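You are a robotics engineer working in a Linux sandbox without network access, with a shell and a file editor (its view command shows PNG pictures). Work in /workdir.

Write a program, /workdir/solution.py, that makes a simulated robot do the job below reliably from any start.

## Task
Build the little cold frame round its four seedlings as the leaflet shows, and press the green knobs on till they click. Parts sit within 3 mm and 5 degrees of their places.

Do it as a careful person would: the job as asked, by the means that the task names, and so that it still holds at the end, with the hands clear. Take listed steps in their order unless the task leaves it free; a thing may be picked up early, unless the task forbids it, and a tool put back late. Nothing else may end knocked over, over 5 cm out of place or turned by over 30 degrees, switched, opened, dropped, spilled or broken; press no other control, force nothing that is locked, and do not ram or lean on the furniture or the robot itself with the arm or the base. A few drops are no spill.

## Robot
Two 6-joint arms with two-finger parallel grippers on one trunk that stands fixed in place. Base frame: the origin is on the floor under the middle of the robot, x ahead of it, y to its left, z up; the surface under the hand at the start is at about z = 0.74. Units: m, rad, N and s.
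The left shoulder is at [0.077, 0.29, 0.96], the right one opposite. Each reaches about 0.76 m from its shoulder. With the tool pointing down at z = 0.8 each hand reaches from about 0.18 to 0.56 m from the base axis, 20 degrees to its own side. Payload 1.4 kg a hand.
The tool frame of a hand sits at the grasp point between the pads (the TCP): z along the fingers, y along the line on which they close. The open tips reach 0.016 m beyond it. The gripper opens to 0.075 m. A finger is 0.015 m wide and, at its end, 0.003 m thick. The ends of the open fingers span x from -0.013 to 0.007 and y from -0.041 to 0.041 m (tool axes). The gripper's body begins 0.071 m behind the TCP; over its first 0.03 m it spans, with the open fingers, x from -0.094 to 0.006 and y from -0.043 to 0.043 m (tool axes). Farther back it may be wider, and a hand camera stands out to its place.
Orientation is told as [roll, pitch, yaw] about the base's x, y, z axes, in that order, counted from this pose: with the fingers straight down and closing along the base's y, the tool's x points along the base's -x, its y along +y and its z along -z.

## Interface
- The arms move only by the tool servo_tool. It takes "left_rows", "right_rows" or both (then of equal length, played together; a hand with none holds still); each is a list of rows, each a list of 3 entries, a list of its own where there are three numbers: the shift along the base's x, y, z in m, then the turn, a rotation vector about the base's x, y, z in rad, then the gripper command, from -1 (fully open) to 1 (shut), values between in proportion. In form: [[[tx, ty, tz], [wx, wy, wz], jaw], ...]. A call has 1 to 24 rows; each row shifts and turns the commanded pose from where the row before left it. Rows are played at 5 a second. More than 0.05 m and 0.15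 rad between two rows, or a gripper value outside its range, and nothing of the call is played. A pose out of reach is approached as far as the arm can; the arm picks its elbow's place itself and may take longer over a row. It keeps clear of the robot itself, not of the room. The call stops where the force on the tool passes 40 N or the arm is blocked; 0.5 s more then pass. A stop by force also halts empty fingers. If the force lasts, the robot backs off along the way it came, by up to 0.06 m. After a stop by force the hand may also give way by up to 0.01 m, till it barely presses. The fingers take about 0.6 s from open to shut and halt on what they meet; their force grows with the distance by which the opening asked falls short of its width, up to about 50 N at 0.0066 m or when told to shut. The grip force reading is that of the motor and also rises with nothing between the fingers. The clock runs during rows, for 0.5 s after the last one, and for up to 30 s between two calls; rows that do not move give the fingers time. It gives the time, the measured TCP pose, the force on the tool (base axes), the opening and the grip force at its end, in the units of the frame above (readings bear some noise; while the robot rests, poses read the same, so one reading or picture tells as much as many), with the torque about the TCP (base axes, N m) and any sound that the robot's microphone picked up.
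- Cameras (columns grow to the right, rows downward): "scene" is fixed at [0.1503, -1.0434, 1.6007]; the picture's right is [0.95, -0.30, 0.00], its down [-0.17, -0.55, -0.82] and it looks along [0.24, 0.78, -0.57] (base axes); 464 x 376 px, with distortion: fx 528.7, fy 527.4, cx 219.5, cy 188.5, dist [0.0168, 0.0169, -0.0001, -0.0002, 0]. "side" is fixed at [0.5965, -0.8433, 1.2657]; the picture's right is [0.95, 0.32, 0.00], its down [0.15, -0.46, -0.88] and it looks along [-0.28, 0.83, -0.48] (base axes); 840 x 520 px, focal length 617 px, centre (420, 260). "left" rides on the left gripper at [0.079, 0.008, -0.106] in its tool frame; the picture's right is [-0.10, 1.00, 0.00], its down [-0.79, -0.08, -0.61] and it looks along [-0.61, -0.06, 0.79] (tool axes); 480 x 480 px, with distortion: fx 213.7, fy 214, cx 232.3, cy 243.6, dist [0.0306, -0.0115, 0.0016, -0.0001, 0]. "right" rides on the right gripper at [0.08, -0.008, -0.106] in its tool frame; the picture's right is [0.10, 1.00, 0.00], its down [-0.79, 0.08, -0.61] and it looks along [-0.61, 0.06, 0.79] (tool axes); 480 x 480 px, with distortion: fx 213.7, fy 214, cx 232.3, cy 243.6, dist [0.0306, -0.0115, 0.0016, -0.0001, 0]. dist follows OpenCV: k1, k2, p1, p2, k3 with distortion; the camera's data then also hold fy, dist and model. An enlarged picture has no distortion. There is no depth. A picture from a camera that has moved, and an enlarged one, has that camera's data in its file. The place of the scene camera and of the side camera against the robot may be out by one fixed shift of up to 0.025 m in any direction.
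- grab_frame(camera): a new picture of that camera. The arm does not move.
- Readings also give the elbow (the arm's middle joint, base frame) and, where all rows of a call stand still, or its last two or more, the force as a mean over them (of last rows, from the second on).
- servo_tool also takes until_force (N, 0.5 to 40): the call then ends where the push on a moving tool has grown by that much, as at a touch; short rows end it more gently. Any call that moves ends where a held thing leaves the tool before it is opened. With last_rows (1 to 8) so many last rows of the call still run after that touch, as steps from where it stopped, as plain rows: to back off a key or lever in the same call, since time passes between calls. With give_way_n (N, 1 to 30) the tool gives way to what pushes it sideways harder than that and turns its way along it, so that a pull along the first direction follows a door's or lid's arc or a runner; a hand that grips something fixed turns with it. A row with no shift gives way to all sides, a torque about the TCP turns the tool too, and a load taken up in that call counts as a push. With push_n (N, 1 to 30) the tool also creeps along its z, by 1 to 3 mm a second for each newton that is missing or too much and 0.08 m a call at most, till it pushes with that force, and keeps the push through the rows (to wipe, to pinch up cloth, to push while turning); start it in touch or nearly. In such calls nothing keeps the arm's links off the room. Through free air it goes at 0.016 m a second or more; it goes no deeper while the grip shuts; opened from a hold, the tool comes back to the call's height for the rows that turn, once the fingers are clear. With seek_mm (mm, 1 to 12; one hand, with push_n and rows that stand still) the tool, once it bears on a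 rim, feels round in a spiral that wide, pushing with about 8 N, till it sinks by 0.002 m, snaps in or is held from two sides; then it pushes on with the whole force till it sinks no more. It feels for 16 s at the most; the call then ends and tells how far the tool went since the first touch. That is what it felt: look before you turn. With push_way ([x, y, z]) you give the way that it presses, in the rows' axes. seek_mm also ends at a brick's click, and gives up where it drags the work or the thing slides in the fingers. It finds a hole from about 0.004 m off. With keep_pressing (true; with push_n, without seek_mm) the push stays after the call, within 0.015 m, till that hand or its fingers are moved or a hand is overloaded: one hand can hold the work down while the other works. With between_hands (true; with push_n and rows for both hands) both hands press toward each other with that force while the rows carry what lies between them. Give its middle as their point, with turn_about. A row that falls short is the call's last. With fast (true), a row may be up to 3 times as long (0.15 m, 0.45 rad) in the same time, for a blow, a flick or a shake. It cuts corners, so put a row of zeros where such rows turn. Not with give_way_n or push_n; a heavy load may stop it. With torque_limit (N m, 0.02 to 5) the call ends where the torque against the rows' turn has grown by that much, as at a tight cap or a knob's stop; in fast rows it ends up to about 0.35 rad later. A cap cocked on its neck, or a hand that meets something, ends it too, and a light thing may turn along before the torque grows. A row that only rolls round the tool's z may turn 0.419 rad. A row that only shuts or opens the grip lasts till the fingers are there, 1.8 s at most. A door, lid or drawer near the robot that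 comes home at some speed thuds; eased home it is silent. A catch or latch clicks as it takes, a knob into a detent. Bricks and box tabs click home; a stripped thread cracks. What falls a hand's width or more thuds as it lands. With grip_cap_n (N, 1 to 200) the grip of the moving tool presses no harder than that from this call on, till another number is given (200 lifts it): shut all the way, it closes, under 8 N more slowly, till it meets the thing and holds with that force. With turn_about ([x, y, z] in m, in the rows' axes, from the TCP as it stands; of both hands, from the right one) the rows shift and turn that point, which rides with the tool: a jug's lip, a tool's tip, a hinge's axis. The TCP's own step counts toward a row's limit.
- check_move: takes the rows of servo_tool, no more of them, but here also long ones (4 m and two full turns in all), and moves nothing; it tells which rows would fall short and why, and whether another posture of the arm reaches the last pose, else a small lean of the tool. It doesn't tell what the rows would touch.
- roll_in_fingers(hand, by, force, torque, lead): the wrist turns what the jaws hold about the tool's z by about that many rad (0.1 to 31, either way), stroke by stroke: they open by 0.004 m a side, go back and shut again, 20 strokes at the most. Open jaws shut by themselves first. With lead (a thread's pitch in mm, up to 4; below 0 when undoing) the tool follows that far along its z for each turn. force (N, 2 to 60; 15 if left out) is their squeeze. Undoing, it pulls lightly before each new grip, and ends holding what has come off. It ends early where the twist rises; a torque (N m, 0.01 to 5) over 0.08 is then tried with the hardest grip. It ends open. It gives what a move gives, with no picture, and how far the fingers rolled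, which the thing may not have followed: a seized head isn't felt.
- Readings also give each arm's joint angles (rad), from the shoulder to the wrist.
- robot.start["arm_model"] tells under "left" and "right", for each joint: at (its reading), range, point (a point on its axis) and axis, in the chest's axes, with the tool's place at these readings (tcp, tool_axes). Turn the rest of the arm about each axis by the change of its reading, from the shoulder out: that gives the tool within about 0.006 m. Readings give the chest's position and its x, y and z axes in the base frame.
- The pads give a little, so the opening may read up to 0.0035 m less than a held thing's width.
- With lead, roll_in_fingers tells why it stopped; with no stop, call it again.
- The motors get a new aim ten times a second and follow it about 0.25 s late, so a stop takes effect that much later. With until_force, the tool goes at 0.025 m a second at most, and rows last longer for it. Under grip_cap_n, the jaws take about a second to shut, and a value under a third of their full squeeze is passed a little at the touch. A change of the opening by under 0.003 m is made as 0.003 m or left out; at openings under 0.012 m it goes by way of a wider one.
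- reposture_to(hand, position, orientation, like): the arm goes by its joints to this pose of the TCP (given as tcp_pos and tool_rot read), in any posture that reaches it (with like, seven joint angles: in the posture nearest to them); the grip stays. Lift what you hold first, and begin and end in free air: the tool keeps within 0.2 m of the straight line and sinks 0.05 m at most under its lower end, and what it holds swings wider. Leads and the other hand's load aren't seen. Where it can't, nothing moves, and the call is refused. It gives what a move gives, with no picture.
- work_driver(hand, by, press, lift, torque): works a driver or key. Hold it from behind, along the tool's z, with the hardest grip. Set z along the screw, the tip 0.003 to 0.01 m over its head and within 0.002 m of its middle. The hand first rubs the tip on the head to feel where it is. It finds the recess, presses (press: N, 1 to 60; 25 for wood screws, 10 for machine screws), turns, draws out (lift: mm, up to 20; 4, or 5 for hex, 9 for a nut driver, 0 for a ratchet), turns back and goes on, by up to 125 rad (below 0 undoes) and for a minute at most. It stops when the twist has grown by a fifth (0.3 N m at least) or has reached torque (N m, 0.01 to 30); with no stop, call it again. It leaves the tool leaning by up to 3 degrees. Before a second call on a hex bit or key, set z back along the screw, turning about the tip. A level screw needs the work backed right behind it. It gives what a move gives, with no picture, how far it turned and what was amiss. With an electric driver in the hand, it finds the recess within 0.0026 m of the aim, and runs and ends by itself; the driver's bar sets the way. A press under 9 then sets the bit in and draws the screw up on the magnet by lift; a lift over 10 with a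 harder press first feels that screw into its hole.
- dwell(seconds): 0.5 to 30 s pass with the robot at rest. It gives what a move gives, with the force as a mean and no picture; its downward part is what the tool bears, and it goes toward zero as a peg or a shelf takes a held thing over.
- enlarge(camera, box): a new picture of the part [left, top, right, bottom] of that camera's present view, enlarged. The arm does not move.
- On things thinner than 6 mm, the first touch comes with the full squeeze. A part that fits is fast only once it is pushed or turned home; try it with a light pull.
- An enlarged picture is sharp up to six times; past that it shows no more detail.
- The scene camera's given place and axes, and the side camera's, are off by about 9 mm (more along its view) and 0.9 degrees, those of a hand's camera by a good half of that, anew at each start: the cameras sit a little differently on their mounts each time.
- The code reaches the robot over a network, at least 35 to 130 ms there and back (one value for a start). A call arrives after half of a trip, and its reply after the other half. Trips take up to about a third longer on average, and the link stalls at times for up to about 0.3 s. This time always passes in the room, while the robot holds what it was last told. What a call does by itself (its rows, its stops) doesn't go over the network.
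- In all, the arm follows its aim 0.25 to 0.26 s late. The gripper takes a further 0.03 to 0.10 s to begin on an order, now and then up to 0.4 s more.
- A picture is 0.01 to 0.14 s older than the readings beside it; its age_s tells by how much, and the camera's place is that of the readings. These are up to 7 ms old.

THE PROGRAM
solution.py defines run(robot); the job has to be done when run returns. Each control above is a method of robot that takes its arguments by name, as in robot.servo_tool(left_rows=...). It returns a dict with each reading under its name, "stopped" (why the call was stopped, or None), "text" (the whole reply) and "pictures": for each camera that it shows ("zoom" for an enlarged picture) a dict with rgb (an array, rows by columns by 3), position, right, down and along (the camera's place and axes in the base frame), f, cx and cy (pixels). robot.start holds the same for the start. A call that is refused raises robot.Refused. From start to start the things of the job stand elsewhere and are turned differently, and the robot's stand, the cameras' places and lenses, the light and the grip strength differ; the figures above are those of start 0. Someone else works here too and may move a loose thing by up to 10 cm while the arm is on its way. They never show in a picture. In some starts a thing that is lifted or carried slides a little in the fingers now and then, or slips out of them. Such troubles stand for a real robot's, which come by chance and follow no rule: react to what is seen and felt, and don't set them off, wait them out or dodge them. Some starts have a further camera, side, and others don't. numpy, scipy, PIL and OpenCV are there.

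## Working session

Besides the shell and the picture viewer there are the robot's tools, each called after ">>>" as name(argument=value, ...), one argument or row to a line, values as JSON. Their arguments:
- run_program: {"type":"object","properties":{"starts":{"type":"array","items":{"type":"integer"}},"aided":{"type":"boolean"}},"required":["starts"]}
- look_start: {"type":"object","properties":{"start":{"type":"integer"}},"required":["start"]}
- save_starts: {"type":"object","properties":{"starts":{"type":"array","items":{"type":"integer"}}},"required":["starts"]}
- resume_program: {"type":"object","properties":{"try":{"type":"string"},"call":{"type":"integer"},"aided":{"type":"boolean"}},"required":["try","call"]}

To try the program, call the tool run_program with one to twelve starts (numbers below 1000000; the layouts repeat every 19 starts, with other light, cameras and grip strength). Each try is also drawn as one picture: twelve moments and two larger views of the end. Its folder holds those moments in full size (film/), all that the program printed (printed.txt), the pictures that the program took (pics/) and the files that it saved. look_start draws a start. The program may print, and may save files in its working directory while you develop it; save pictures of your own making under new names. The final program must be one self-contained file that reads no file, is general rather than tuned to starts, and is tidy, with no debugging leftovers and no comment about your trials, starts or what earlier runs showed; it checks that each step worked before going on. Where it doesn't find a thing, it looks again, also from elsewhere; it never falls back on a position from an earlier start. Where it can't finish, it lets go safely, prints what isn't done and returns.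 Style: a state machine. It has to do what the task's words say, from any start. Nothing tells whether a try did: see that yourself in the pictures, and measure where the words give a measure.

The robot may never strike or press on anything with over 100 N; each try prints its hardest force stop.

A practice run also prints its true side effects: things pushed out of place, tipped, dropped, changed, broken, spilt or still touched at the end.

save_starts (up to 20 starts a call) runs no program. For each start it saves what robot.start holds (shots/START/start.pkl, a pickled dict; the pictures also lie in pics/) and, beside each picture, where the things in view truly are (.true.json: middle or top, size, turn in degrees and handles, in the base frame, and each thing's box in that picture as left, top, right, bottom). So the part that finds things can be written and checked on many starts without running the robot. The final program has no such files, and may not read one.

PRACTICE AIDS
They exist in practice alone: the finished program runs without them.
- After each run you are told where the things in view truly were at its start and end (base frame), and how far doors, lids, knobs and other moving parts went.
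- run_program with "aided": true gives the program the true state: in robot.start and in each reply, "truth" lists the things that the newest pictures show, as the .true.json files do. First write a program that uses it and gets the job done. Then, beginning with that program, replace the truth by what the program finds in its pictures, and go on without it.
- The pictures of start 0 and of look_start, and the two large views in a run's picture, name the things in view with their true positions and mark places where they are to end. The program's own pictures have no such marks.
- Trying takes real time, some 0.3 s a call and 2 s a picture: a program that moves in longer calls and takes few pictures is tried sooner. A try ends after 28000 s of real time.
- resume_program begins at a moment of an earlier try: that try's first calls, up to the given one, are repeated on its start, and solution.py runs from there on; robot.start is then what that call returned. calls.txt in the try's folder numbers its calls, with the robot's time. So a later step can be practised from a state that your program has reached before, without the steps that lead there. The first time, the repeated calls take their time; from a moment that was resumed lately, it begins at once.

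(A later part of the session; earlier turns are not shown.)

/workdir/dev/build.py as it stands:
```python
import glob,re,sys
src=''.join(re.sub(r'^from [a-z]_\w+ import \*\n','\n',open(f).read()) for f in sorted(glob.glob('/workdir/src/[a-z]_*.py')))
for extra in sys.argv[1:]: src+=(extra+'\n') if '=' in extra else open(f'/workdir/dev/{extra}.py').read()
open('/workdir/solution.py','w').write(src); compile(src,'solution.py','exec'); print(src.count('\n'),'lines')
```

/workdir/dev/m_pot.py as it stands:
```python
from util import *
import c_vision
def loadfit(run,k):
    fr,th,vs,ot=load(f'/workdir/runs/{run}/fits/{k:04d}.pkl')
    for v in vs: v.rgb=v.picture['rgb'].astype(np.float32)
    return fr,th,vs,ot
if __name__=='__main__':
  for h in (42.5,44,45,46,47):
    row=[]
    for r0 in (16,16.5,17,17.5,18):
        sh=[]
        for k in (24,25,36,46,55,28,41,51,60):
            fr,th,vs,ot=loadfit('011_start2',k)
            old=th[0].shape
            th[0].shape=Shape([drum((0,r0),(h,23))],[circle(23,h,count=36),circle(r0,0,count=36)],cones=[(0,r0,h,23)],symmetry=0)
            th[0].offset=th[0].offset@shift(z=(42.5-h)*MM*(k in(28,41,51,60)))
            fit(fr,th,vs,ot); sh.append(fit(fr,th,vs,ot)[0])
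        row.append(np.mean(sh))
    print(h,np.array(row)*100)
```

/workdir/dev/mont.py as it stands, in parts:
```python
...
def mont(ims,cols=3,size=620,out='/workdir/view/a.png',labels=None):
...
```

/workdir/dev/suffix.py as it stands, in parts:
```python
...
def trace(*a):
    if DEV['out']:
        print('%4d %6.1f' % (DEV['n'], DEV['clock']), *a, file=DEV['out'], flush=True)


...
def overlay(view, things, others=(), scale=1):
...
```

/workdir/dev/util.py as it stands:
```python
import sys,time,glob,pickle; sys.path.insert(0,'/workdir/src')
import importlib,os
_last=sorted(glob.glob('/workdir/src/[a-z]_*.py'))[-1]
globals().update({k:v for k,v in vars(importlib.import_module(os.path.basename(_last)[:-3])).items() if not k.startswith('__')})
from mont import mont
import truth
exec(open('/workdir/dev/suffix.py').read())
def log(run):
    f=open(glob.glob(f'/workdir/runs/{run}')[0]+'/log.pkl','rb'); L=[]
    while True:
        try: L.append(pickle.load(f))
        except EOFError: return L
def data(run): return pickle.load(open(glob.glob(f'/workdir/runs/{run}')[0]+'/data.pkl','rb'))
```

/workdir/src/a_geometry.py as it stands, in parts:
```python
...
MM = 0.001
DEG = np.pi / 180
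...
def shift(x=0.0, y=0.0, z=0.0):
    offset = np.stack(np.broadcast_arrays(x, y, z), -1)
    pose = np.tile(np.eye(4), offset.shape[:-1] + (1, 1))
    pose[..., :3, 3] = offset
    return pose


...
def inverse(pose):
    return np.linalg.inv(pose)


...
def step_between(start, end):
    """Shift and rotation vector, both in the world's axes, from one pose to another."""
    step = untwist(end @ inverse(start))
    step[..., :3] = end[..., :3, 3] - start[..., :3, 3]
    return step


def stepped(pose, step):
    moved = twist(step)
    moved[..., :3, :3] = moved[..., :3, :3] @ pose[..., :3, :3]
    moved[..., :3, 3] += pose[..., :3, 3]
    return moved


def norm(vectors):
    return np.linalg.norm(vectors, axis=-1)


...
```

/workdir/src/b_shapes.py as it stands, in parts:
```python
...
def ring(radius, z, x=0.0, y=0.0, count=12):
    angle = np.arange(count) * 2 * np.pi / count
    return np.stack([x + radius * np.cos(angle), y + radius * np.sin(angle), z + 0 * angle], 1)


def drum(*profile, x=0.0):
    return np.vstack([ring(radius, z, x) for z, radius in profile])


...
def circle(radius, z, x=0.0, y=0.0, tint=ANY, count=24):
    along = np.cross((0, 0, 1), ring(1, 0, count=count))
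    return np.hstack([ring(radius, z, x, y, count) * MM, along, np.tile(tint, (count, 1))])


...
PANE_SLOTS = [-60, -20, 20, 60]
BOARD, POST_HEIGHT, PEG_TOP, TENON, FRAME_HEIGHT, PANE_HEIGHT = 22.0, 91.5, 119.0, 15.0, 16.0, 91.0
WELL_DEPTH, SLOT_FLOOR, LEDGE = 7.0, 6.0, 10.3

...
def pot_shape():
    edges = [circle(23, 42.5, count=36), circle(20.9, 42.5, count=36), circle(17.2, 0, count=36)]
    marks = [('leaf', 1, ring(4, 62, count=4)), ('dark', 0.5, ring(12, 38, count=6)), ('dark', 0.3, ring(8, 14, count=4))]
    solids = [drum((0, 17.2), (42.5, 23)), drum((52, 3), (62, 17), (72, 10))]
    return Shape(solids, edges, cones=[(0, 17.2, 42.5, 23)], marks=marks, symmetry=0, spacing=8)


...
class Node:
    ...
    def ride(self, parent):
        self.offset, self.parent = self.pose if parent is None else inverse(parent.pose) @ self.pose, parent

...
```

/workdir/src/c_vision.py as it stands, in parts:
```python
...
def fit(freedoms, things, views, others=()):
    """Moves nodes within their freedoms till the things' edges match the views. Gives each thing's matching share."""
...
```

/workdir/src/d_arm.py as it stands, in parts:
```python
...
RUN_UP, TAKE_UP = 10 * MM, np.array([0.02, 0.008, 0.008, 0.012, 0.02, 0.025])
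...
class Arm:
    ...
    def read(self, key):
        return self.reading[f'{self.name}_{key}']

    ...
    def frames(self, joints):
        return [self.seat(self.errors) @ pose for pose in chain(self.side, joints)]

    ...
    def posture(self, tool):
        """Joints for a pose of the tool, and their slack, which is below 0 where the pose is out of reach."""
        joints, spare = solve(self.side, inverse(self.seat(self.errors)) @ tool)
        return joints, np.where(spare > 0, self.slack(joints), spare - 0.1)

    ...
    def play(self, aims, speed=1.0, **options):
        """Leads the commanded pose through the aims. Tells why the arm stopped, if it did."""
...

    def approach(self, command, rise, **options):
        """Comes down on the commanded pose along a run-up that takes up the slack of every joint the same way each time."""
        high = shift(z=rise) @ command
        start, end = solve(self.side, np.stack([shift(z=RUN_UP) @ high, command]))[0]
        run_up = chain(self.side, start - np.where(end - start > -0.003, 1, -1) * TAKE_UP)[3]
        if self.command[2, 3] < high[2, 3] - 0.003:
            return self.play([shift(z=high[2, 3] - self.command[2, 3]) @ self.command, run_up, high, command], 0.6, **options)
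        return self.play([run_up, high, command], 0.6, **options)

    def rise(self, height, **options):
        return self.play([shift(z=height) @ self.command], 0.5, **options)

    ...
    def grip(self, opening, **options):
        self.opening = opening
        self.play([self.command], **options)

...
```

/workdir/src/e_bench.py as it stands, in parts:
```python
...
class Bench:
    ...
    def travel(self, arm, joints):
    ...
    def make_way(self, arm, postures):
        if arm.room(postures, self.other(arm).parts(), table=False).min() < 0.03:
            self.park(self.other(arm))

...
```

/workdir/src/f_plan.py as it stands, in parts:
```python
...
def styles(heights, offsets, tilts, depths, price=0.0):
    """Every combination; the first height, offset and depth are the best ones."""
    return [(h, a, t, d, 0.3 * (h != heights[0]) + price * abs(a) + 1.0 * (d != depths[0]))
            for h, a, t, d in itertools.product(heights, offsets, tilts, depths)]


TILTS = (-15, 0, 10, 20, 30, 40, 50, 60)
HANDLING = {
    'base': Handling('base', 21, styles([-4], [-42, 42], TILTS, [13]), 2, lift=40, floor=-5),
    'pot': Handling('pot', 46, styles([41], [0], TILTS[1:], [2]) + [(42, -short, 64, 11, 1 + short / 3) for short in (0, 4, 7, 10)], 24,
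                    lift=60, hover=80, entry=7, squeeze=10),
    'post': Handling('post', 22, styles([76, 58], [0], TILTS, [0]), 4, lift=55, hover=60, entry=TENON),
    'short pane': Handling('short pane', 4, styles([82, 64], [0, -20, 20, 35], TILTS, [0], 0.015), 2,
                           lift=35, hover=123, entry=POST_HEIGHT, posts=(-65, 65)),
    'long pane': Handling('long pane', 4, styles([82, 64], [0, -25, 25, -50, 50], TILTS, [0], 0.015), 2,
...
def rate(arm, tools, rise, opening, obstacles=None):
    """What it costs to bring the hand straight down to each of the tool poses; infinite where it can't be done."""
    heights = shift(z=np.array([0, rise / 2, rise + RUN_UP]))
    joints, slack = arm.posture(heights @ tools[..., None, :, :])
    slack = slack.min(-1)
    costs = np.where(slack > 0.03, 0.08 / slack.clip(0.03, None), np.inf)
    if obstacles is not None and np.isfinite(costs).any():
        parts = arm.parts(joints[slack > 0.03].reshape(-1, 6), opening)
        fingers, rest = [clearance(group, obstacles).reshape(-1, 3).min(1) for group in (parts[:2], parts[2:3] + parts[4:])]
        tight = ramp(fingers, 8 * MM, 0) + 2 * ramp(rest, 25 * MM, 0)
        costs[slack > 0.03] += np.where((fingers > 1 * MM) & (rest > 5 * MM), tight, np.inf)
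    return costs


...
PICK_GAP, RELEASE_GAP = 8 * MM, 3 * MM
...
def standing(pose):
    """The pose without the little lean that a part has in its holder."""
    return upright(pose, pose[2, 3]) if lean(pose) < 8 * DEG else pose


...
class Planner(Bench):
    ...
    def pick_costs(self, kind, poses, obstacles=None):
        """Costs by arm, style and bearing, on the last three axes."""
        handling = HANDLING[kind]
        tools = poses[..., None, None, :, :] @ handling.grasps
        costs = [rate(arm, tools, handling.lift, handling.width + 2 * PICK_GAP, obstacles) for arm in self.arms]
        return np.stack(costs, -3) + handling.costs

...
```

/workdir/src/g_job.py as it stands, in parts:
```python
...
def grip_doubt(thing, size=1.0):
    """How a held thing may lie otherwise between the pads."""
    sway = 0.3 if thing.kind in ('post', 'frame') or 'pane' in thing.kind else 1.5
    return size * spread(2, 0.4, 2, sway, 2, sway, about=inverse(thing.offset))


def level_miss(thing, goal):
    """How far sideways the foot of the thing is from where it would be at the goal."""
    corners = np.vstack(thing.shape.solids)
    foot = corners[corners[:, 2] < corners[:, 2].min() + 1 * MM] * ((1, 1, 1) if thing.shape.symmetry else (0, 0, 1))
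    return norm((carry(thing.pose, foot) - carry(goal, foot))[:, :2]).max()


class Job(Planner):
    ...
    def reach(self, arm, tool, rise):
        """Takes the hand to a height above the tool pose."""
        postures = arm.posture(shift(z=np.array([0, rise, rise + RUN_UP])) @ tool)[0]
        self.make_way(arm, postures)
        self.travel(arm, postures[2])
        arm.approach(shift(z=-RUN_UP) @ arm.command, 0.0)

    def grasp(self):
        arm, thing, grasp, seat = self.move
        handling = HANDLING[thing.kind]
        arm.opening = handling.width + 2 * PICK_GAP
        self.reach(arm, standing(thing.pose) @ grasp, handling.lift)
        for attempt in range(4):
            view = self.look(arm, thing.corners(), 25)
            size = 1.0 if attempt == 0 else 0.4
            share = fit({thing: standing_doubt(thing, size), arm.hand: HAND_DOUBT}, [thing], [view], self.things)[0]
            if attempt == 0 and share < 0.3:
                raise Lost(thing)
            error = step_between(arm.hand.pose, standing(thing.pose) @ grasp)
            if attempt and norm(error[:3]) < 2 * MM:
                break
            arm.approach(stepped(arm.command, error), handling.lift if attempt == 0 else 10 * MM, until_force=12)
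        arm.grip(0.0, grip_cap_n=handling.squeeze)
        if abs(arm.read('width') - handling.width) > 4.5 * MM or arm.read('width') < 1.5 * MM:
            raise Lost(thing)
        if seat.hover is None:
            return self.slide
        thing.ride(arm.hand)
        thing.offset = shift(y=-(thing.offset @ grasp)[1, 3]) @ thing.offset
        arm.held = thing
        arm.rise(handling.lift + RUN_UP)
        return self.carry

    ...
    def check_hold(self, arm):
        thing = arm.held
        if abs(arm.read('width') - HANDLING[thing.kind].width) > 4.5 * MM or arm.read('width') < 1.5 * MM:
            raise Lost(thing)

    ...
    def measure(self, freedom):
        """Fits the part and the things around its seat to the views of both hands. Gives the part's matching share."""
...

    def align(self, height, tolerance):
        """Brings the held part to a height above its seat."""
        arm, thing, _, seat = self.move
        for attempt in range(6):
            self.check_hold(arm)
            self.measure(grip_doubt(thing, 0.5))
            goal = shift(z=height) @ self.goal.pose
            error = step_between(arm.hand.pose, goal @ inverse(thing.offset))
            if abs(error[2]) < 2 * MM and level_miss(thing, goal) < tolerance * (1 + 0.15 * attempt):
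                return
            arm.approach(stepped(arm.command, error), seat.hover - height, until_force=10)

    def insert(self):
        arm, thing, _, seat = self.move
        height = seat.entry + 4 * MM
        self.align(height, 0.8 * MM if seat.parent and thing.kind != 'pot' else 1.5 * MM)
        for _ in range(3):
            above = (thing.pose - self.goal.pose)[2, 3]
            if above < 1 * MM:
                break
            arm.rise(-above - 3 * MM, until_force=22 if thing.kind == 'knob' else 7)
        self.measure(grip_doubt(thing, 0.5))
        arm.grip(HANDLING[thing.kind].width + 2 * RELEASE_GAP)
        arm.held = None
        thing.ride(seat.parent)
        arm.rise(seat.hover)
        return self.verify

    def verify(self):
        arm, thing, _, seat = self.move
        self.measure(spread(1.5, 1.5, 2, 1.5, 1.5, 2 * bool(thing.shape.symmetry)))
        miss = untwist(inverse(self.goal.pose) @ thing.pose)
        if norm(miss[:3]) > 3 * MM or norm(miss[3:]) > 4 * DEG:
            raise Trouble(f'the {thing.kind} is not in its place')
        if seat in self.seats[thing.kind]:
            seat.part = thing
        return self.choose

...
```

```bash
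cd /workdir; python - <<'EOF'
import re
p='src/b_shapes.py'; s=open(p).read()
s=s.replace("22.0, 91.5, 119.0, 15.0, 16.0, 91.0","22.0, 92.0, 119.0, 15.0, 16.0, 91.0").replace("WELL_DEPTH, SLOT_FLOOR, LEDGE = 7.0","WELL_DEPTH, SLOT_FLOOR, LEDGE = 10.0")
s=s.replace("edges = [circle(23, 42.5, count=36), circle(20.9, 42.5, count=36), circle(17.2, 0, count=36)]","edges = [circle(23, 45.5, count=36), circle(20.9, 45.5, count=36), circle(17, 0, count=36)]")
s=s.replace("drum((0, 17.2), (42.5, 23))","drum((0, 17), (45.5, 23))").replace("cones=[(0, 17.2, 42.5, 23)]","cones=[(0, 17, 45.5, 23)]").replace("ring(12, 38, count=6)","ring(12, 41, count=6)")
open(p,'w').write(s)
EOF
cd dev; python - <<'EOF'
from m_pot import *
ims=[]
for k in (24,36,55,28,51,34):
    fr,th,vs,ot=loadfit('011_start2',k)
    th[0].offset=th[0].offset@shift(z=-3*MM*(k in(28,51,34)))
    fit(fr,th,vs,ot); print(k,fit(fr,th,vs,ot), (inverse(th[-1].pose)@th[0].pose)[:3,3]*1000)
    ims.append(overlay(vs[-1],th,ot,1))
mont(ims,3,480)
EOF
```

```text
24 [0.76] [ 0.  0. -0.]
36 [0.67] [0. 0. 0.]
55 [0.7] [0. 0. 0.]
28 [0.72 0.91] [38.55 31.95  2.58]
51 [0.71 0.91] [-40.79  30.12   1.4 ]
34 [0.86 0.96] [42.54 28.44 -9.35]
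```

View /workdir/view/a.png

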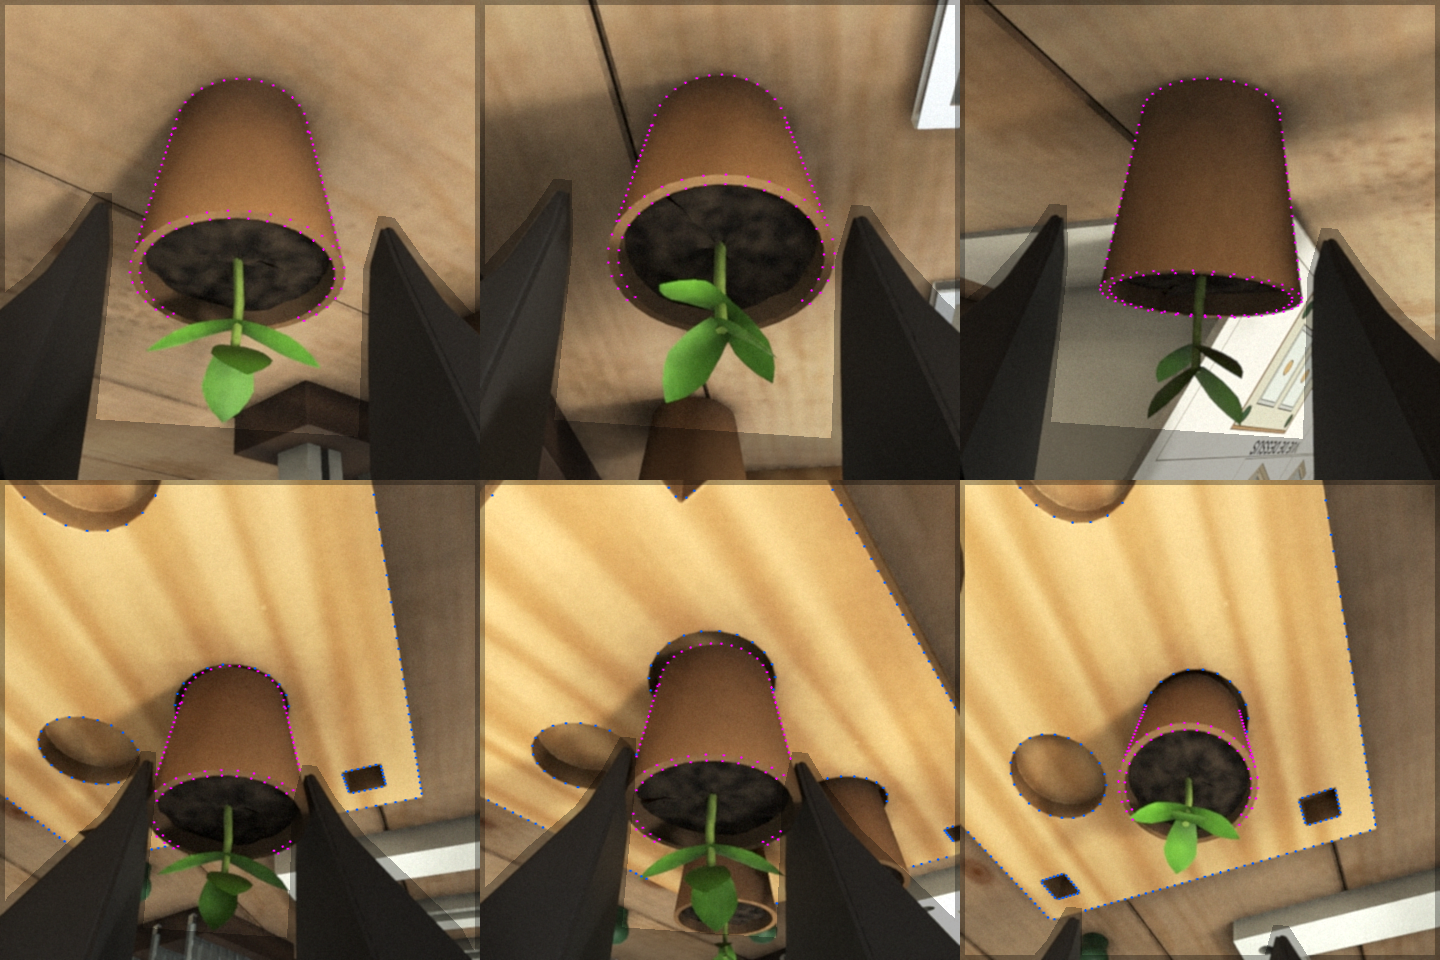

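```bash
cd /workdir; python - <<'EOF'
import re
def sub(p,a,b,n=1):
    s=open(p).read(); assert a in s,(p,a); open(p,'w').write(s.replace(a,b))
sub('src/b_shapes.py','45.5','46')
s=open('src/d_arm.py').read()
a=s.index("    def approach(self"); b=s.index("    def rise(self")
s=s[:a]+'''    def bring(self, tool, tries=3, **options):
        """Takes the hand to a pose near by, first sideways, and nudges it till the readings show it there."""
        step = step_between(self.hand.pose, tool)
        goal = stepped(self.frames(self.joints)[3], step)
        for _ in range(tries):
            aim = stepped(self.command, step)
            stop = self.play([shift(z=-step[2]) @ aim, aim][int(step[2] > -0.01):], 0.6, **options)
            step = step_between(self.hand.pose, goal)
            if stop or norm(step * (1, 1, 0.5, 0.06, 0.06, 0.06)) < 0.7 * MM:
                break
        return stop

'''+s[b:]
s=re.sub(r"RUN_UP, TAKE_UP = .*\n","",s)
open('src/d_arm.py','w').write(s)
sub('src/f_plan.py','rise + RUN_UP','rise + 0.005')
sub('src/f_plan.py','entry=7,','entry=WELL_DEPTH,')
sub('src/f_plan.py','floor=-5)','floor=-8)')
sub('src/f_plan.py',"styles([-4], [-42, 42]","styles([-6], [-42, 42]")
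sub('src/f_plan.py',"styles([41], [0], TILTS[1:], [2]) + [(42,","styles([42], [0], TILTS[1:], [2]) + [(43,")
sub('src/f_plan.py','hover=123','hover=125')
g='src/g_job.py'
sub(g,'''        postures = arm.posture(shift(z=np.array([0, rise, rise + RUN_UP])) @ tool)[0]
        self.make_way(arm, postures)
        self.travel(arm, postures[2])
        arm.approach(shift(z=-RUN_UP) @ arm.command, 0.0)
''','''        postures = arm.posture(shift(z=np.array([0, rise])) @ tool)[0]
        self.make_way(arm, postures)
        self.travel(arm, postures[1])
''')
sub(g,'''            error = step_between(arm.hand.pose, standing(thing.pose) @ grasp)
            if attempt and norm(error[:3]) < 2 * MM:
                break
            arm.approach(stepped(arm.command, error), handling.lift if attempt == 0 else 10 * MM, until_force=12)
''','''            tool = standing(thing.pose) @ grasp
            if norm((tool - arm.hand.pose)[:3, 3]) < 1.5 * MM:
                break
            arm.bring(tool, until_force=12)
''')
sub(g,'handling.lift + RUN_UP','handling.lift')
s=open(g).read()
a=s.index("    def align(self"); b=s.index("    def verify(self")
s=s[:a]+'''    def align(self, height, tolerance):
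        """Brings the held part to a height above its seat."""
        arm, thing, _, seat = self.move
        for attempt in range(7):
            goal = shift(z=height) @ self.goal.pose
            if abs((thing.pose - goal)[2, 3]) < 2 * MM and level_miss(thing, goal) < tolerance * (1 + 0.1 * attempt):
                return
            arm.bring(goal @ inverse(thing.offset), until_force=10)
            self.check_hold(arm)
            self.measure(grip_doubt(thing, 0.5))

    def insert(self):
        arm, thing, _, seat = self.move
        self.measure(grip_doubt(thing, 0.5))
        if 'pane' in thing.kind:
            self.align(seat.hover, 1.5 * MM)
        self.align(seat.entry + 3 * MM, 0.8 * MM if seat.parent and thing.kind != 'pot' else 1.3 * MM)
        for _ in range(3):
            above = (thing.pose - self.goal.pose)[2, 3]
            if above < 1 * MM:
                break
            arm.rise(-above - (10 if thing.kind == 'knob' else 3) * MM, until_force=25 if thing.kind == 'knob' else 7)
        self.measure(grip_doubt(thing, 0.5))
        arm.grip(HANDLING[thing.kind].width + 2 * RELEASE_GAP)
        arm.held = None
        thing.ride(seat.parent)
        arm.rise(seat.hover if 'pane' not in thing.kind else 0.06)
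        return self.verify

'''+s[b:]
s=s.replace("        if norm(miss[:3]) > 3 * MM or norm(miss[3:]) > 4 * DEG:","        if norm(miss[:3]) > 6 * MM or norm(miss[3:]) > 6 * DEG:")
open(g,'w').write(s)
EOF
cd dev; python build.py suffix
```

```text
1708 lines
```

>>> run_program(
  starts=[2,7,0,4],
)

```text
start 2: the program ran to its end; ended at 464 s after 463 calls; force stops 0; side effects: none; picture: runs/014_start2/film.png
truly, at the start (base frame, m): frame base middle [0.355, 0.015, 0.751], turned -91.0 degrees; potted seedling middle [0.616, -0.165, 0.776], turned 34.0 degrees; potted seedling middle [0.415, -0.152, 0.776], turned 13.0 degrees; potted seedling middle [0.361, -0.423, 0.776], turned 114.0 degrees; potted seedling middle [0.385, -0.286, 0.776], turned -63.0 degrees; corner post middle [0.496, -0.118, 0.814], turned 179.0 degrees; corner post middle [0.495, -0.174, 0.814], turned 89.0 degrees; corner post middle [0.494, -0.23, 0.814], turned 179.0 degrees; corner post middle [0.494, -0.286, 0.814], turned 89.0 degrees; short pane middle [0.426, 0.301, 0.791], turned -73.0 degrees; short pane middle [0.465, 0.312, 0.791], turned -73.0 degrees; long pane middle [0.503, 0.324, 0.791], turned -73.0 degrees; long pane middle [0.541, 0.335, 0.791], turned -73.0 degrees; top frame middle [0.275, 0.298, 0.748], turned -89.0 degrees; frame lid middle [0.277, -0.185, 0.755], turned -91.0 degrees; frame lid middle [0.283, -0.312, 0.755], turned -97.0 degrees
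truly, at the end (base frame, m): frame base middle [0.355, 0.015, 0.751], turned -91.0 degrees; potted seedling middle [0.385, -0.027, 0.788], turned 64.0 degrees; potted seedling middle [0.324, -0.027, 0.788], turned -33.0 degrees; potted seedling middle [0.324, 0.057, 0.788], turned -111.0 degrees; potted seedling middle [0.385, 0.057, 0.788], turned -48.0 degrees; corner post middle [0.421, 0.109, 0.814], turned 179.0 degrees; corner post middle [0.288, -0.079, 0.814], turned 0.0 degrees; corner post middle [0.291, 0.111, 0.814], turned -91.0 degrees; corner post middle [0.419, -0.081, 0.814], turned 89.0 degrees; short pane middle [0.354, -0.08, 0.807], turned 0.0 degrees; short pane middle [0.396, 0.096, 0.82], turned -119.0 degrees; long pane middle [0.499, 0.322, 0.792], turned -73.0 degrees; long pane middle [0.537, 0.334, 0.792], turned -73.0 degrees; top frame middle [0.275, 0.298, 0.748], turned -89.0 degrees; frame lid middle [0.277, -0.185, 0.755], turned -91.0 degrees; frame lid middle [0.283, -0.312, 0.755], turned -97.0 degrees
463 verify trouble: the short pane is not in its place
Stopped: the short pane is not in its place.
done {'pot': 4, 'post': 4, 'short pane': 1, 'long pane': 0, 'frame': 0, 'knob': 0, 'lid': 0} real 535 cpu 43

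start 7: the program ran to its end; ended at 430 s after 384 calls; force stops 0; side effects: none; picture: runs/014_start7/film.png
truly, at the start (base frame, m): frame base middle [0.357, 0.051, 0.751], turned -84.0 degrees; potted seedling middle [0.224, -0.137, 0.776], turned 93.0 degrees; potted seedling middle [0.662, -0.294, 0.776], turned -33.0 degrees; potted seedling middle [0.393, -0.26, 0.776], turned -38.0 degrees; potted seedling middle [0.35, -0.405, 0.776], turned 34.0 degrees; corner post middle [0.502, -0.137, 0.814], turned 177.0 degrees; corner post middle [0.499, -0.193, 0.814], turned 87.0 degrees; corner post middle [0.496, -0.249, 0.814], turned 177.0 degrees; corner post middle [0.494, -0.305, 0.814], turned 87.0 degrees; short pane middle [0.434, 0.313, 0.791], turned -95.0 degrees; short pane middle [0.474, 0.31, 0.791], turned -95.0 degrees; long pane middle [0.514, 0.306, 0.791], turned -95.0 degrees; long pane middle [0.554, 0.303, 0.791], turned -95.0 degrees; top frame middle [0.298, 0.351, 0.748], turned -96.0 degrees; frame lid middle [0.363, -0.15, 0.755], turned -53.0 degrees; frame lid middle [0.261, -0.294, 0.755], turned -109.0 degrees
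truly, at the end (base frame, m): frame base middle [0.357, 0.051, 0.751], turned -84.0 degrees; potted seedling middle [0.383, 0.096, 0.788], turned -50.0 degrees; potted seedling middle [0.324, 0.09, 0.788], turned -26.0 degrees; potted seedling middle [0.332, 0.006, 0.788], turned -92.0 degrees; potted seedling middle [0.392, 0.012, 0.788], turned 40.0 degrees; corner post middle [0.431, -0.037, 0.814], turned 96.0 degrees; corner post middle [0.303, -0.05, 0.814], turned 6.0 degrees; corner post middle [0.279, 0.138, 0.815], turned -84.0 degrees; corner post middle [0.416, 0.152, 0.815], turned -174.0 degrees; short pane middle [0.452, 0.315, 0.791], turned -95.0 degrees; short pane middle [0.352, 0.149, 0.865], turned -174.0 degrees; long pane middle [0.532, 0.306, 0.791], turned -95.0 degrees; long pane middle [0.568, 0.303, 0.791], turned -95.0 degrees; top frame middle [0.298, 0.351, 0.748], turned -96.0 degrees; frame lid middle [0.363, -0.15, 0.755], turned -53.0 degrees; frame lid middle [0.261, -0.294, 0.755], turned -109.0 degrees
384 verify trouble: the short pane is not in its place
Stopped: the short pane is not in its place.
done {'pot': 4, 'post': 4, 'short pane': 0, 'long pane': 0, 'frame': 0, 'knob': 0, 'lid': 0} real 505 cpu 37

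start 0: the program ran to its end; ended at 333 s after 299 calls; force stops 0; side effects: none; picture: runs/014_start0/film.png
truly, at the start (base frame, m): frame base middle [0.434, 0.069, 0.751], turned -81.0 degrees; potted seedling middle [0.565, -0.408, 0.776], turned 4.0 degrees; potted seedling middle [0.555, -0.266, 0.776], turned 143.0 degrees; potted seedling middle [0.723, -0.251, 0.776], turned -22.0 degrees; potted seedling middle [0.365, -0.383, 0.776], turned 34.0 degrees; corner post middle [0.425, -0.125, 0.814], turned -166.0 degrees; corner post middle [0.438, -0.179, 0.814], turned 104.0 degrees; corner post middle [0.452, -0.234, 0.814], turned -166.0 degrees; corner post middle [0.466, -0.288, 0.814], turned 104.0 degrees; short pane middle [0.516, 0.361, 0.791], turned -91.0 degrees; short pane middle [0.556, 0.36, 0.791], turned -91.0 degrees; long pane middle [0.596, 0.36, 0.791], turned -91.0 degrees; long pane middle [0.636, 0.359, 0.791], turned -91.0 degrees; top frame middle [0.354, 0.36, 0.748], turned -88.0 degrees; frame lid middle [0.301, -0.135, 0.755], turned -85.0 degrees; frame lid middle [0.317, -0.232, 0.755], turned -85.0 degrees
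truly, at the end (base frame, m): frame base middle [0.434, 0.069, 0.751], turned -81.0 degrees; potted seedling middle [0.458, 0.114, 0.788], turned 43.0 degrees; potted seedling middle [0.398, 0.106, 0.788], turned -89.0 degrees; potted seedling middle [0.413, 0.023, 0.788], turned 32.0 degrees; potted seedling middle [0.471, 0.033, 0.788], turned 28.0 degrees; corner post middle [0.482, 0.173, 0.814], turned -171.0 degrees; corner post middle [0.438, -0.179, 0.814], turned 104.0 degrees; corner post middle [0.355, 0.152, 0.814], turned -80.0 degrees; corner post middle [0.466, -0.288, 0.814], turned 104.0 degrees; short pane middle [0.516, 0.361, 0.791], turned -91.0 degrees; short pane middle [0.556, 0.36, 0.791], turned -91.0 degrees; long pane middle [0.596, 0.36, 0.791], turned -91.0 degrees; long pane middle [0.636, 0.359, 0.791], turned -91.0 degrees; top frame middle [0.354, 0.36, 0.748], turned -88.0 degrees; frame lid middle [0.301, -0.135, 0.755], turned -85.0 degrees; frame lid middle [0.317, -0.232, 0.755], turned -85.0 degrees
299 verify trouble: the post is not in its place
Stopped: the post is not in its place.
done {'pot': 4, 'post': 1, 'short pane': 0, 'long pane': 0, 'frame': 0, 'knob': 0, 'lid': 0} real 344 cpu 32

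start 4: the program ran to its end; ended at 428 s after 396 calls; force stops 0; side effects: none; picture: runs/014_start4/film.png
truly, at the start (base frame, m): frame base middle [0.495, -0.064, 0.751], turned 170.0 degrees; potted seedling middle [0.29, -0.175, 0.776], turned 77.0 degrees; potted seedling middle [0.412, -0.44, 0.776], turned 84.0 degrees; potted seedling middle [0.589, -0.512, 0.776], turned 102.0 degrees; potted seedling middle [0.471, -0.286, 0.776], turned -92.0 degrees; corner post middle [0.54, -0.211, 0.814], turned 180.0 degrees; corner post middle [0.54, -0.267, 0.814], turned 90.0 degrees; corner post middle [0.54, -0.323, 0.814], turned 180.0 degrees; corner post middle [0.54, -0.379, 0.814], turned 90.0 degrees; short pane middle [0.492, 0.261, 0.791], turned -87.0 degrees; short pane middle [0.532, 0.263, 0.791], turned -87.0 degrees; long pane middle [0.572, 0.265, 0.791], turned -87.0 degrees; long pane middle [0.612, 0.267, 0.791], turned -87.0 degrees; top frame middle [0.374, 0.246, 0.748], turned -89.0 degrees; frame lid middle [0.363, -0.278, 0.755], turned -64.0 degrees; frame lid middle [0.315, -0.446, 0.755], turned -8.0 degrees
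truly, at the end (base frame, m): frame base middle [0.46, -0.064, 0.751], turned 169.0 degrees; potted seedling middle [0.496, -0.101, 0.788], turned -8.0 degrees; potted seedling middle [0.508, -0.041, 0.788], turned -180.0 degrees; potted seedling middle [0.415, -0.085, 0.788], turned 168.0 degrees; potted seedling middle [0.424, -0.026, 0.788], turned -56.0 degrees; corner post middle [0.565, -0.018, 0.814], turned 169.0 degrees; corner post middle [0.354, -0.114, 0.815], turned -11.0 degrees; corner post middle [0.379, 0.021, 0.815], turned -101.0 degrees; corner post middle [0.542, -0.145, 0.814], turned 79.0 degrees; short pane middle [0.374, -0.046, 0.869], turned -97.0 degrees; short pane middle [0.514, 0.252, 0.791], turned -64.0 degrees; long pane middle [0.55, 0.269, 0.791], turned -64.0 degrees; long pane middle [0.586, 0.287, 0.791], turned -64.0 degrees; top frame middle [0.358, 0.244, 0.748], turned -85.0 degrees; frame lid middle [0.363, -0.278, 0.755], turned -64.0 degrees; frame lid middle [0.315, -0.446, 0.755], turned -8.0 degrees
396 verify trouble: the short pane is not in its place
Stopped: the short pane is not in its place.
done {'pot': 4, 'post': 4, 'short pane': 0, 'long pane': 0, 'frame': 0, 'knob': 0, 'lid': 0} real 479 cpu 42
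```

```bash
cd /workdir/runs; cat > /workdir/dev/tr.sh <<'EOF'
#!/bin/bash
# tr.sh run from to : compact trace
awk -v a=${2:-0} -v b=${3:-99999} '$1>=a && $1<=b' /workdir/runs/$1/trace.txt | sed -E "s/stopped in row [0-9]+ \((left|right) hand\): the force on the tool changed.*/STOP/; s/\{'until_force': ([0-9.]+)\}/u\1/; s/ +/ /g; s/^ //; s/^([0-9]+) [0-9.]+ /\1 /" | cut -c1-${W:-150}
EOF
chmod +x /workdir/dev/tr.sh; /workdir/dev/tr.sh 014_start2 385
```

```text
386 fit 108 measure short pane [0.58 0.9 0.82 0.73 0.78 0. ] hand 0.8/0.1 hand 0.2/0.1 base 0.2/0.0 short 1.6/0.6
386 off [ 0.83 0.01 93.64] [-0.22 0.35 0.16] miss 0.9
387 l 4 rows u7 z 849.1 F [-0.2, -0.5, 0.1] w 3.0 g 56.9 
388 l 1 rows u7 z 845.9 F [0.4, -2.1, 2.4] w 3.0 g 57.2 STOP
390 fit 109 measure short pane [0.58 0.83 0.64 0.25 0.77 0. ] hand 1.9/0.3 hand 1.9/0.7 base 0.9/0.0 short 1.2/0.9
390 off [ 1.88 0.96 -0.27] [ 0.18 -0.11 -0.17] miss 2.2
392 STATE verify
394 fit 110 measure short pane [0.68 0.86 0.69 0.32 0.74 0.7 ] hand 0.4/0.4 hand 1.9/0.8 base 1.8/0.1 short 5.3/1.5
394 off [ 3.57 -1.6 -0.47] [-1.22 -0.35 -0.37] miss 4.1
394 STATE choose
394 STATE grasp left short pane [460.12 316.55 745.94] tilt 20
396 fit 111 grasp short pane [0.81] short 2.4/0.9 hand 0.9/0.2
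397 l 2 rows u12 z 831.8 F [0.1, 0.2, 0.8] w 20.0 g 0.1 
398 l 1 rows u12 z 829.3 F [1.1, -0.2, 1.2] w 20.0 g 0.2 
399 l 1 rows u12 z 830.5 F [-1.1, -0.8, 0.7] w 20.0 g 0.1 
400 fit 112 grasp short pane [0.76] short 1.2/1.3 hand 1.7/0.3
401 l 1 rows u12 z 827.6 F [0.1, 0.9, 0.0] w 20.0 g 0.0 
402 l 1 rows u12 z 828.3 F [-0.7, 0.2, -1.0] w 20.0 g 0.2 
403 l 1 rows u12 z 828.7 F [1.7, -0.1, -0.6] w 20.0 g 0.1 
404 fit 113 grasp short pane [0.85] short 0.7/0.1 hand 0.9/0.2
405 l 1 rows {'grip_cap_n': 200} z 828.3 F [2.3, 1.9, 0.1] w 3.0 g 56.9 
406 STATE carry
407 fit 114 carry short pane [0.28] short 2.8/1.5
409 STATE insert
411 fit 115 measure short pane [0.32 0.9 0.74 0.79 0. 0.77] hand 1.6/0.2 hand 1.0/0.2 base 1.1/0.2 short 2.3/1.1
411 off [ -7.04 2.37 121.49] [-0.5 -0.28 0.52] miss 7.6
412 l 1 rows u10 z 969.8 F [-1.2, 1.1, -1.0] w 3.0 g 57.4 
413 l 1 rows u10 z 969.4 F [-1.9, 0.7, -1.1] w 3.0 g 56.3 
414 l 1 rows u10 z 968.7 F [0.4, -0.5, 0.2] w 3.0 g 57.1 
416 fit 116 measure short pane [0.33 0.9 0.76 0.79 0. 0.68] hand 1.1/0.1 hand 0.5/0.1 base 0.3/0.0 short 0.9/0.4
416 off [ -0.05 1.3 124.08] [ 0.19 -0.04 0.35] miss 1.7
417 l 1 rows u10 z 969.2 F [-0.8, 1.0, -0.7] w 3.0 g 56.9 
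419 fit 117 measure short pane [0.33 0.91 0.77 0.78 0. 0.69] hand 1.1/0.1 hand 0.0/0.0 base 0.2/0.0 short 0.6/0.4
419 off [ -0.05 1.47 124.51] [0.17 0.15 0.36] miss 1.8
420 l 1 rows u10 z 970.1 F [0.2, 0.3, -0.5] w 3.0 g 56.4 
422 fit 118 measure short pane [0.33 0.91 0.77 0.77 0. 0.71] hand 0.9/0.1 hand 0.0/0.0 base 0.2/0.0 short 0.1/0.1
422 off [ 0.24 0.36 125.38] [0.08 0.06 0.14] miss 0.6
423 l 3 rows u10 z 940.0 F [0.1, -1.2, 1.0] w 3.0 g 56.8 
424 l 1 rows u10 z 938.2 F [1.3, -0.5, 0.2] w 3.0 g 57.4 
425 l 1 rows u10 z 940.0 F [-0.6, -0.5, -1.0] w 3.0 g 57.3 
427 fit 119 measure short pane [0.32 0.89 0.75 0.77 0. 0.68] hand 0.7/0.1 hand 0.2/0.0 base 0.1/0.0 short 0.4/0.2
427 off [ 0.12 -0.95 94.81] [-0.15 0.1 -0.23] miss 1.2
428 l 1 rows u10 z 940.7 F [0.2, 0.7, -0.4] w 3.0 g 57.0 
429 l 1 rows u10 z 941.2 F [1.2, -0.8, 0.3] w 3.0 g 56.8 
430 l 1 rows u10 z 940.5 F [-0.6, 0.0, 0.3] w 3.0 g 56.7 
432 fit 120 measure short pane [0.3 0.89 0.76 0.76 0. 0.71] hand 1.1/0.1 hand 0.1/0.1 base 0.3/0.0 short 2.3/1.2
432 off [-2.36 -0.23 94.97] [-0.02 1.06 0.25] miss 2.4
433 l 1 rows u10 z 939.3 F [1.8, -0.8, -0.8] w 3.0 g 56.7 
434 l 1 rows u10 z 941.8 F [1.9, -2.0, -0.1] w 3.0 g 56.8 
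435 l 1 rows u10 z 941.0 F [-0.1, -0.3, -1.6] w 3.0 g 57.1 
437 fit 121 measure short pane [0.31 0.89 0.76 0.77 0. 0.72] hand 1.9/0.2 hand 0.3/0.1 base 0.5/0.1 short 0.2/0.1
437 off [ 1.06 -0.84 95.55] [-0.08 -0.3 -0.24] miss 1.5
438 l 1 rows u10 z 940.3 F [1.6, -1.1, 0.6] w 3.0 g 56.6 
439 l 1 rows u10 z 940.7 F [-0.7, 1.3, -1.5] w 3.0 g 57.2 
440 l 1 rows u10 z 938.4 F [0.7, 0.0, 0.6] w 3.0 g 56.9 
442 fit 122 measure short pane [0.32 0.88 0.74 0.76 0. 0.74] hand 1.3/0.1 hand 0.3/0.1 base 0.2/0.0 short 0.4/0.3
442 off [-2.08 1.21 93.24] [ 0.36 0.3 -0.31] miss 2.6
443 l 1 rows u10 z 940.7 F [1.0, -1.5, 0.2] w 3.0 g 56.9 
444 l 1 rows u10 z 940.1 F [-1.2, 0.3, 0.2] w 3.0 g 57.0 
445 l 1 rows u10 z 940.5 F [-1.7, 1.2, -0.4] w 3.0 g 56.7 
447 fit 123 measure short pane [0.3 0.89 0.76 0.78 0. 0.67] hand 1.6/0.0 hand 0.3/0.1 base 0.2/0.0 short 0.9/0.4
447 off [ 1.25 0.61 95.34] [ 0.2 -0.5 0.05] miss 1.4
448 l 1 rows u10 z 940.0 F [0.8, -0.8, 0.1] w 3.0 g 56.5 
450 fit 124 measure short pane [0.35 0.88 0.75 0.78 0. 0.66] hand 1.6/0.1 hand 0.4/0.0 base 0.2/0.0 short 1.1/0.6
450 off [ 1.39 -1.12 95.45] [-0. -0.95 0.16] miss 1.9
451 l 1 rows u10 z 939.5 F [-0.8, 0.2, -0.8] w 3.0 g 57.0 
452 l 1 rows u10 z 939.3 F [0.4, 0.5, 0.4] w 3.0 g 57.0 
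454 fit 125 measure short pane [0.34 0.89 0.74 0.77 0. 0.7 ] hand 1.5/0.1 hand 0.4/0.0 base 0.4/0.1 short 0.2/0.1
454 off [-0.03 -0.9 95.06] [0.1 0.05 0.07] miss 1.0
455 l 5 rows u7 z 935.5 F [-1.1, 1.6, 0.3] w 3.0 g 57.4 STOP
456 l 4 rows u7 z 934.7 F [-1.9, 1.6, -0.4] w 3.0 g 57.1 STOP
457 l 4 rows u7 z 932.8 F [0.5, -0.4, 0.2] w 3.0 g 57.3 STOP
459 fit 126 measure short pane [0.34 0.89 0.68 0.74 0. 0.81] hand 0.7/0.1 hand 0.2/0.1 base 0.0/0.0 short 4.6/3.4
459 off [-5.11 2.67 89.15] [ 0.92 3.42 -0.05] miss 5.8
461 STATE verify
463 fit 127 measure short pane [0.23 0.75 0.81 0.75 0. 0.46] hand 1.8/0.1 hand 0.3/0.1 base 0.3/0.1 short 5.0/2.5
463 off [-8.32 2.58 92.55] [-0.61 2.37 1.6 ] miss 9.4
463 TROUBLE the short pane is not in its place
463 STATE give_up
```

```bash
/workdir/dev/tr.sh 014_start0 268
```

```text
268 r 1 rows {'grip_cap_n': 200} z 845.8 F [-0.4, -0.7, 0.0] w 21.3 g 49.9 
269 STATE carry
270 fit 77 carry post [0.77] post 0.6/1.0
273 STATE insert
275 fit 78 measure post [0.82 0.98 0.85] hand 0.9/0.2 hand 0.7/0.1 base 0.4/0.1 post 0.3/0.4
275 off [ 2.52 -3.65 64.21] [ 0.6 -0.44 0.62] miss 4.5
276 r 3 rows u10 z 863.5 F [-1.5, -1.3, 1.3] w 21.3 g 49.9 
277 r 1 rows u10 z 862.4 F [-1.5, -2.2, -0.5] w 21.3 g 49.8 
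278 r 1 rows u10 z 861.6 F [1.5, 1.7, -0.1] w 21.3 g 49.8 
280 fit 79 measure post [0.79 0.97 0.91] hand 1.7/0.3 hand 1.1/0.2 base 1.6/0.1 post 0.2/0.1
280 off [ 1.18 -1.84 14.97] [-0.18 0.08 -0.39] miss 2.3
281 r 1 rows u10 z 863.5 F [-0.4, -0.5, -0.9] w 21.3 g 49.7 
282 r 1 rows u10 z 867.4 F [-0.9, -1.7, -0.8] w 21.3 g 50.0 
283 r 1 rows u10 z 862.3 F [1.9, 1.9, -0.5] w 21.3 g 50.2 
285 fit 80 measure post [0.82 0.96 0.93] hand 1.3/0.3 hand 0.7/0.1 base 0.9/0.1 post 0.2/0.0
285 off [-2.43 -2.11 15.62] [-0.34 0.22 0.07] miss 3.3
286 r 1 rows u10 z 868.7 F [-0.9, -1.5, -0.7] w 21.3 g 50.4 
287 r 1 rows u10 z 862.4 F [0.7, -0.1, -0.5] w 21.3 g 49.6 
288 r 1 rows u10 z 863.5 F [0.3, 1.0, -0.7] w 21.3 g 50.5 
290 fit 81 measure post [0.81 0.95 0.91] hand 0.4/0.2 hand 0.2/0.0 base 0.1/0.0 post 0.1/0.1
290 off [-0.67 0.06 17.32] [ 0.04 -0.07 0.07] miss 0.7
291 r 1 rows u7 z 859.3 F [0.0, -0.1, 0.5] w 21.3 g 50.2 STOP
292 r 1 rows u7 z 859.1 F [0.2, -0.8, 0.2] w 21.3 g 50.0 STOP
293 r 1 rows u7 z 858.8 F [-0.7, 0.0, 0.3] w 21.3 g 49.8 STOP
295 fit 82 measure post [0.77 0.97 0.93] hand 0.3/0.2 hand 0.3/0.0 base 0.3/0.0 post 0.8/0.4
295 off [ 0.23 0.46 13.52] [-0.02 0.04 -0.21] miss 0.5
297 STATE verify
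299 fit 83 measure post [0.45 0.9 0.88] hand 1.6/0.3 hand 0.7/0.1 base 0.4/0.1 post 1.9/0.3
299 off [-0.18 0.42 11.83] [ 0.01 -0.12 0.09] miss 0.5
299 TROUBLE the post is not in its place
299 STATE give_up
```

```bash
cd /workdir; cat > dev/fv.py <<'EOF'
import sys,cv2,numpy as np
ims=[cv2.imread('/workdir/runs/%s/fits/%04d.jpg'%(sys.argv[1],int(k))) for k in sys.argv[2:]]
cells=[im[:,i:i+480] for im in ims for i in range(0,im.shape[1],480)]
cols=4 if len(cells)>4 else 2
while len(cells)%cols: cells.append(cells[0]*0)
out=np.vstack([np.hstack(cells[i:i+cols]) for i in range(0,len(cells),cols)])
if cols==2: out=cv2.resize(out,None,fx=1.6,fy=1.6,interpolation=cv2.INTER_CUBIC)
cv2.imwrite('/workdir/view/a.png',out)
EOF
python dev/fv.py 014_start2 108 110 113 114 125 126
```

```text
(no output)
```

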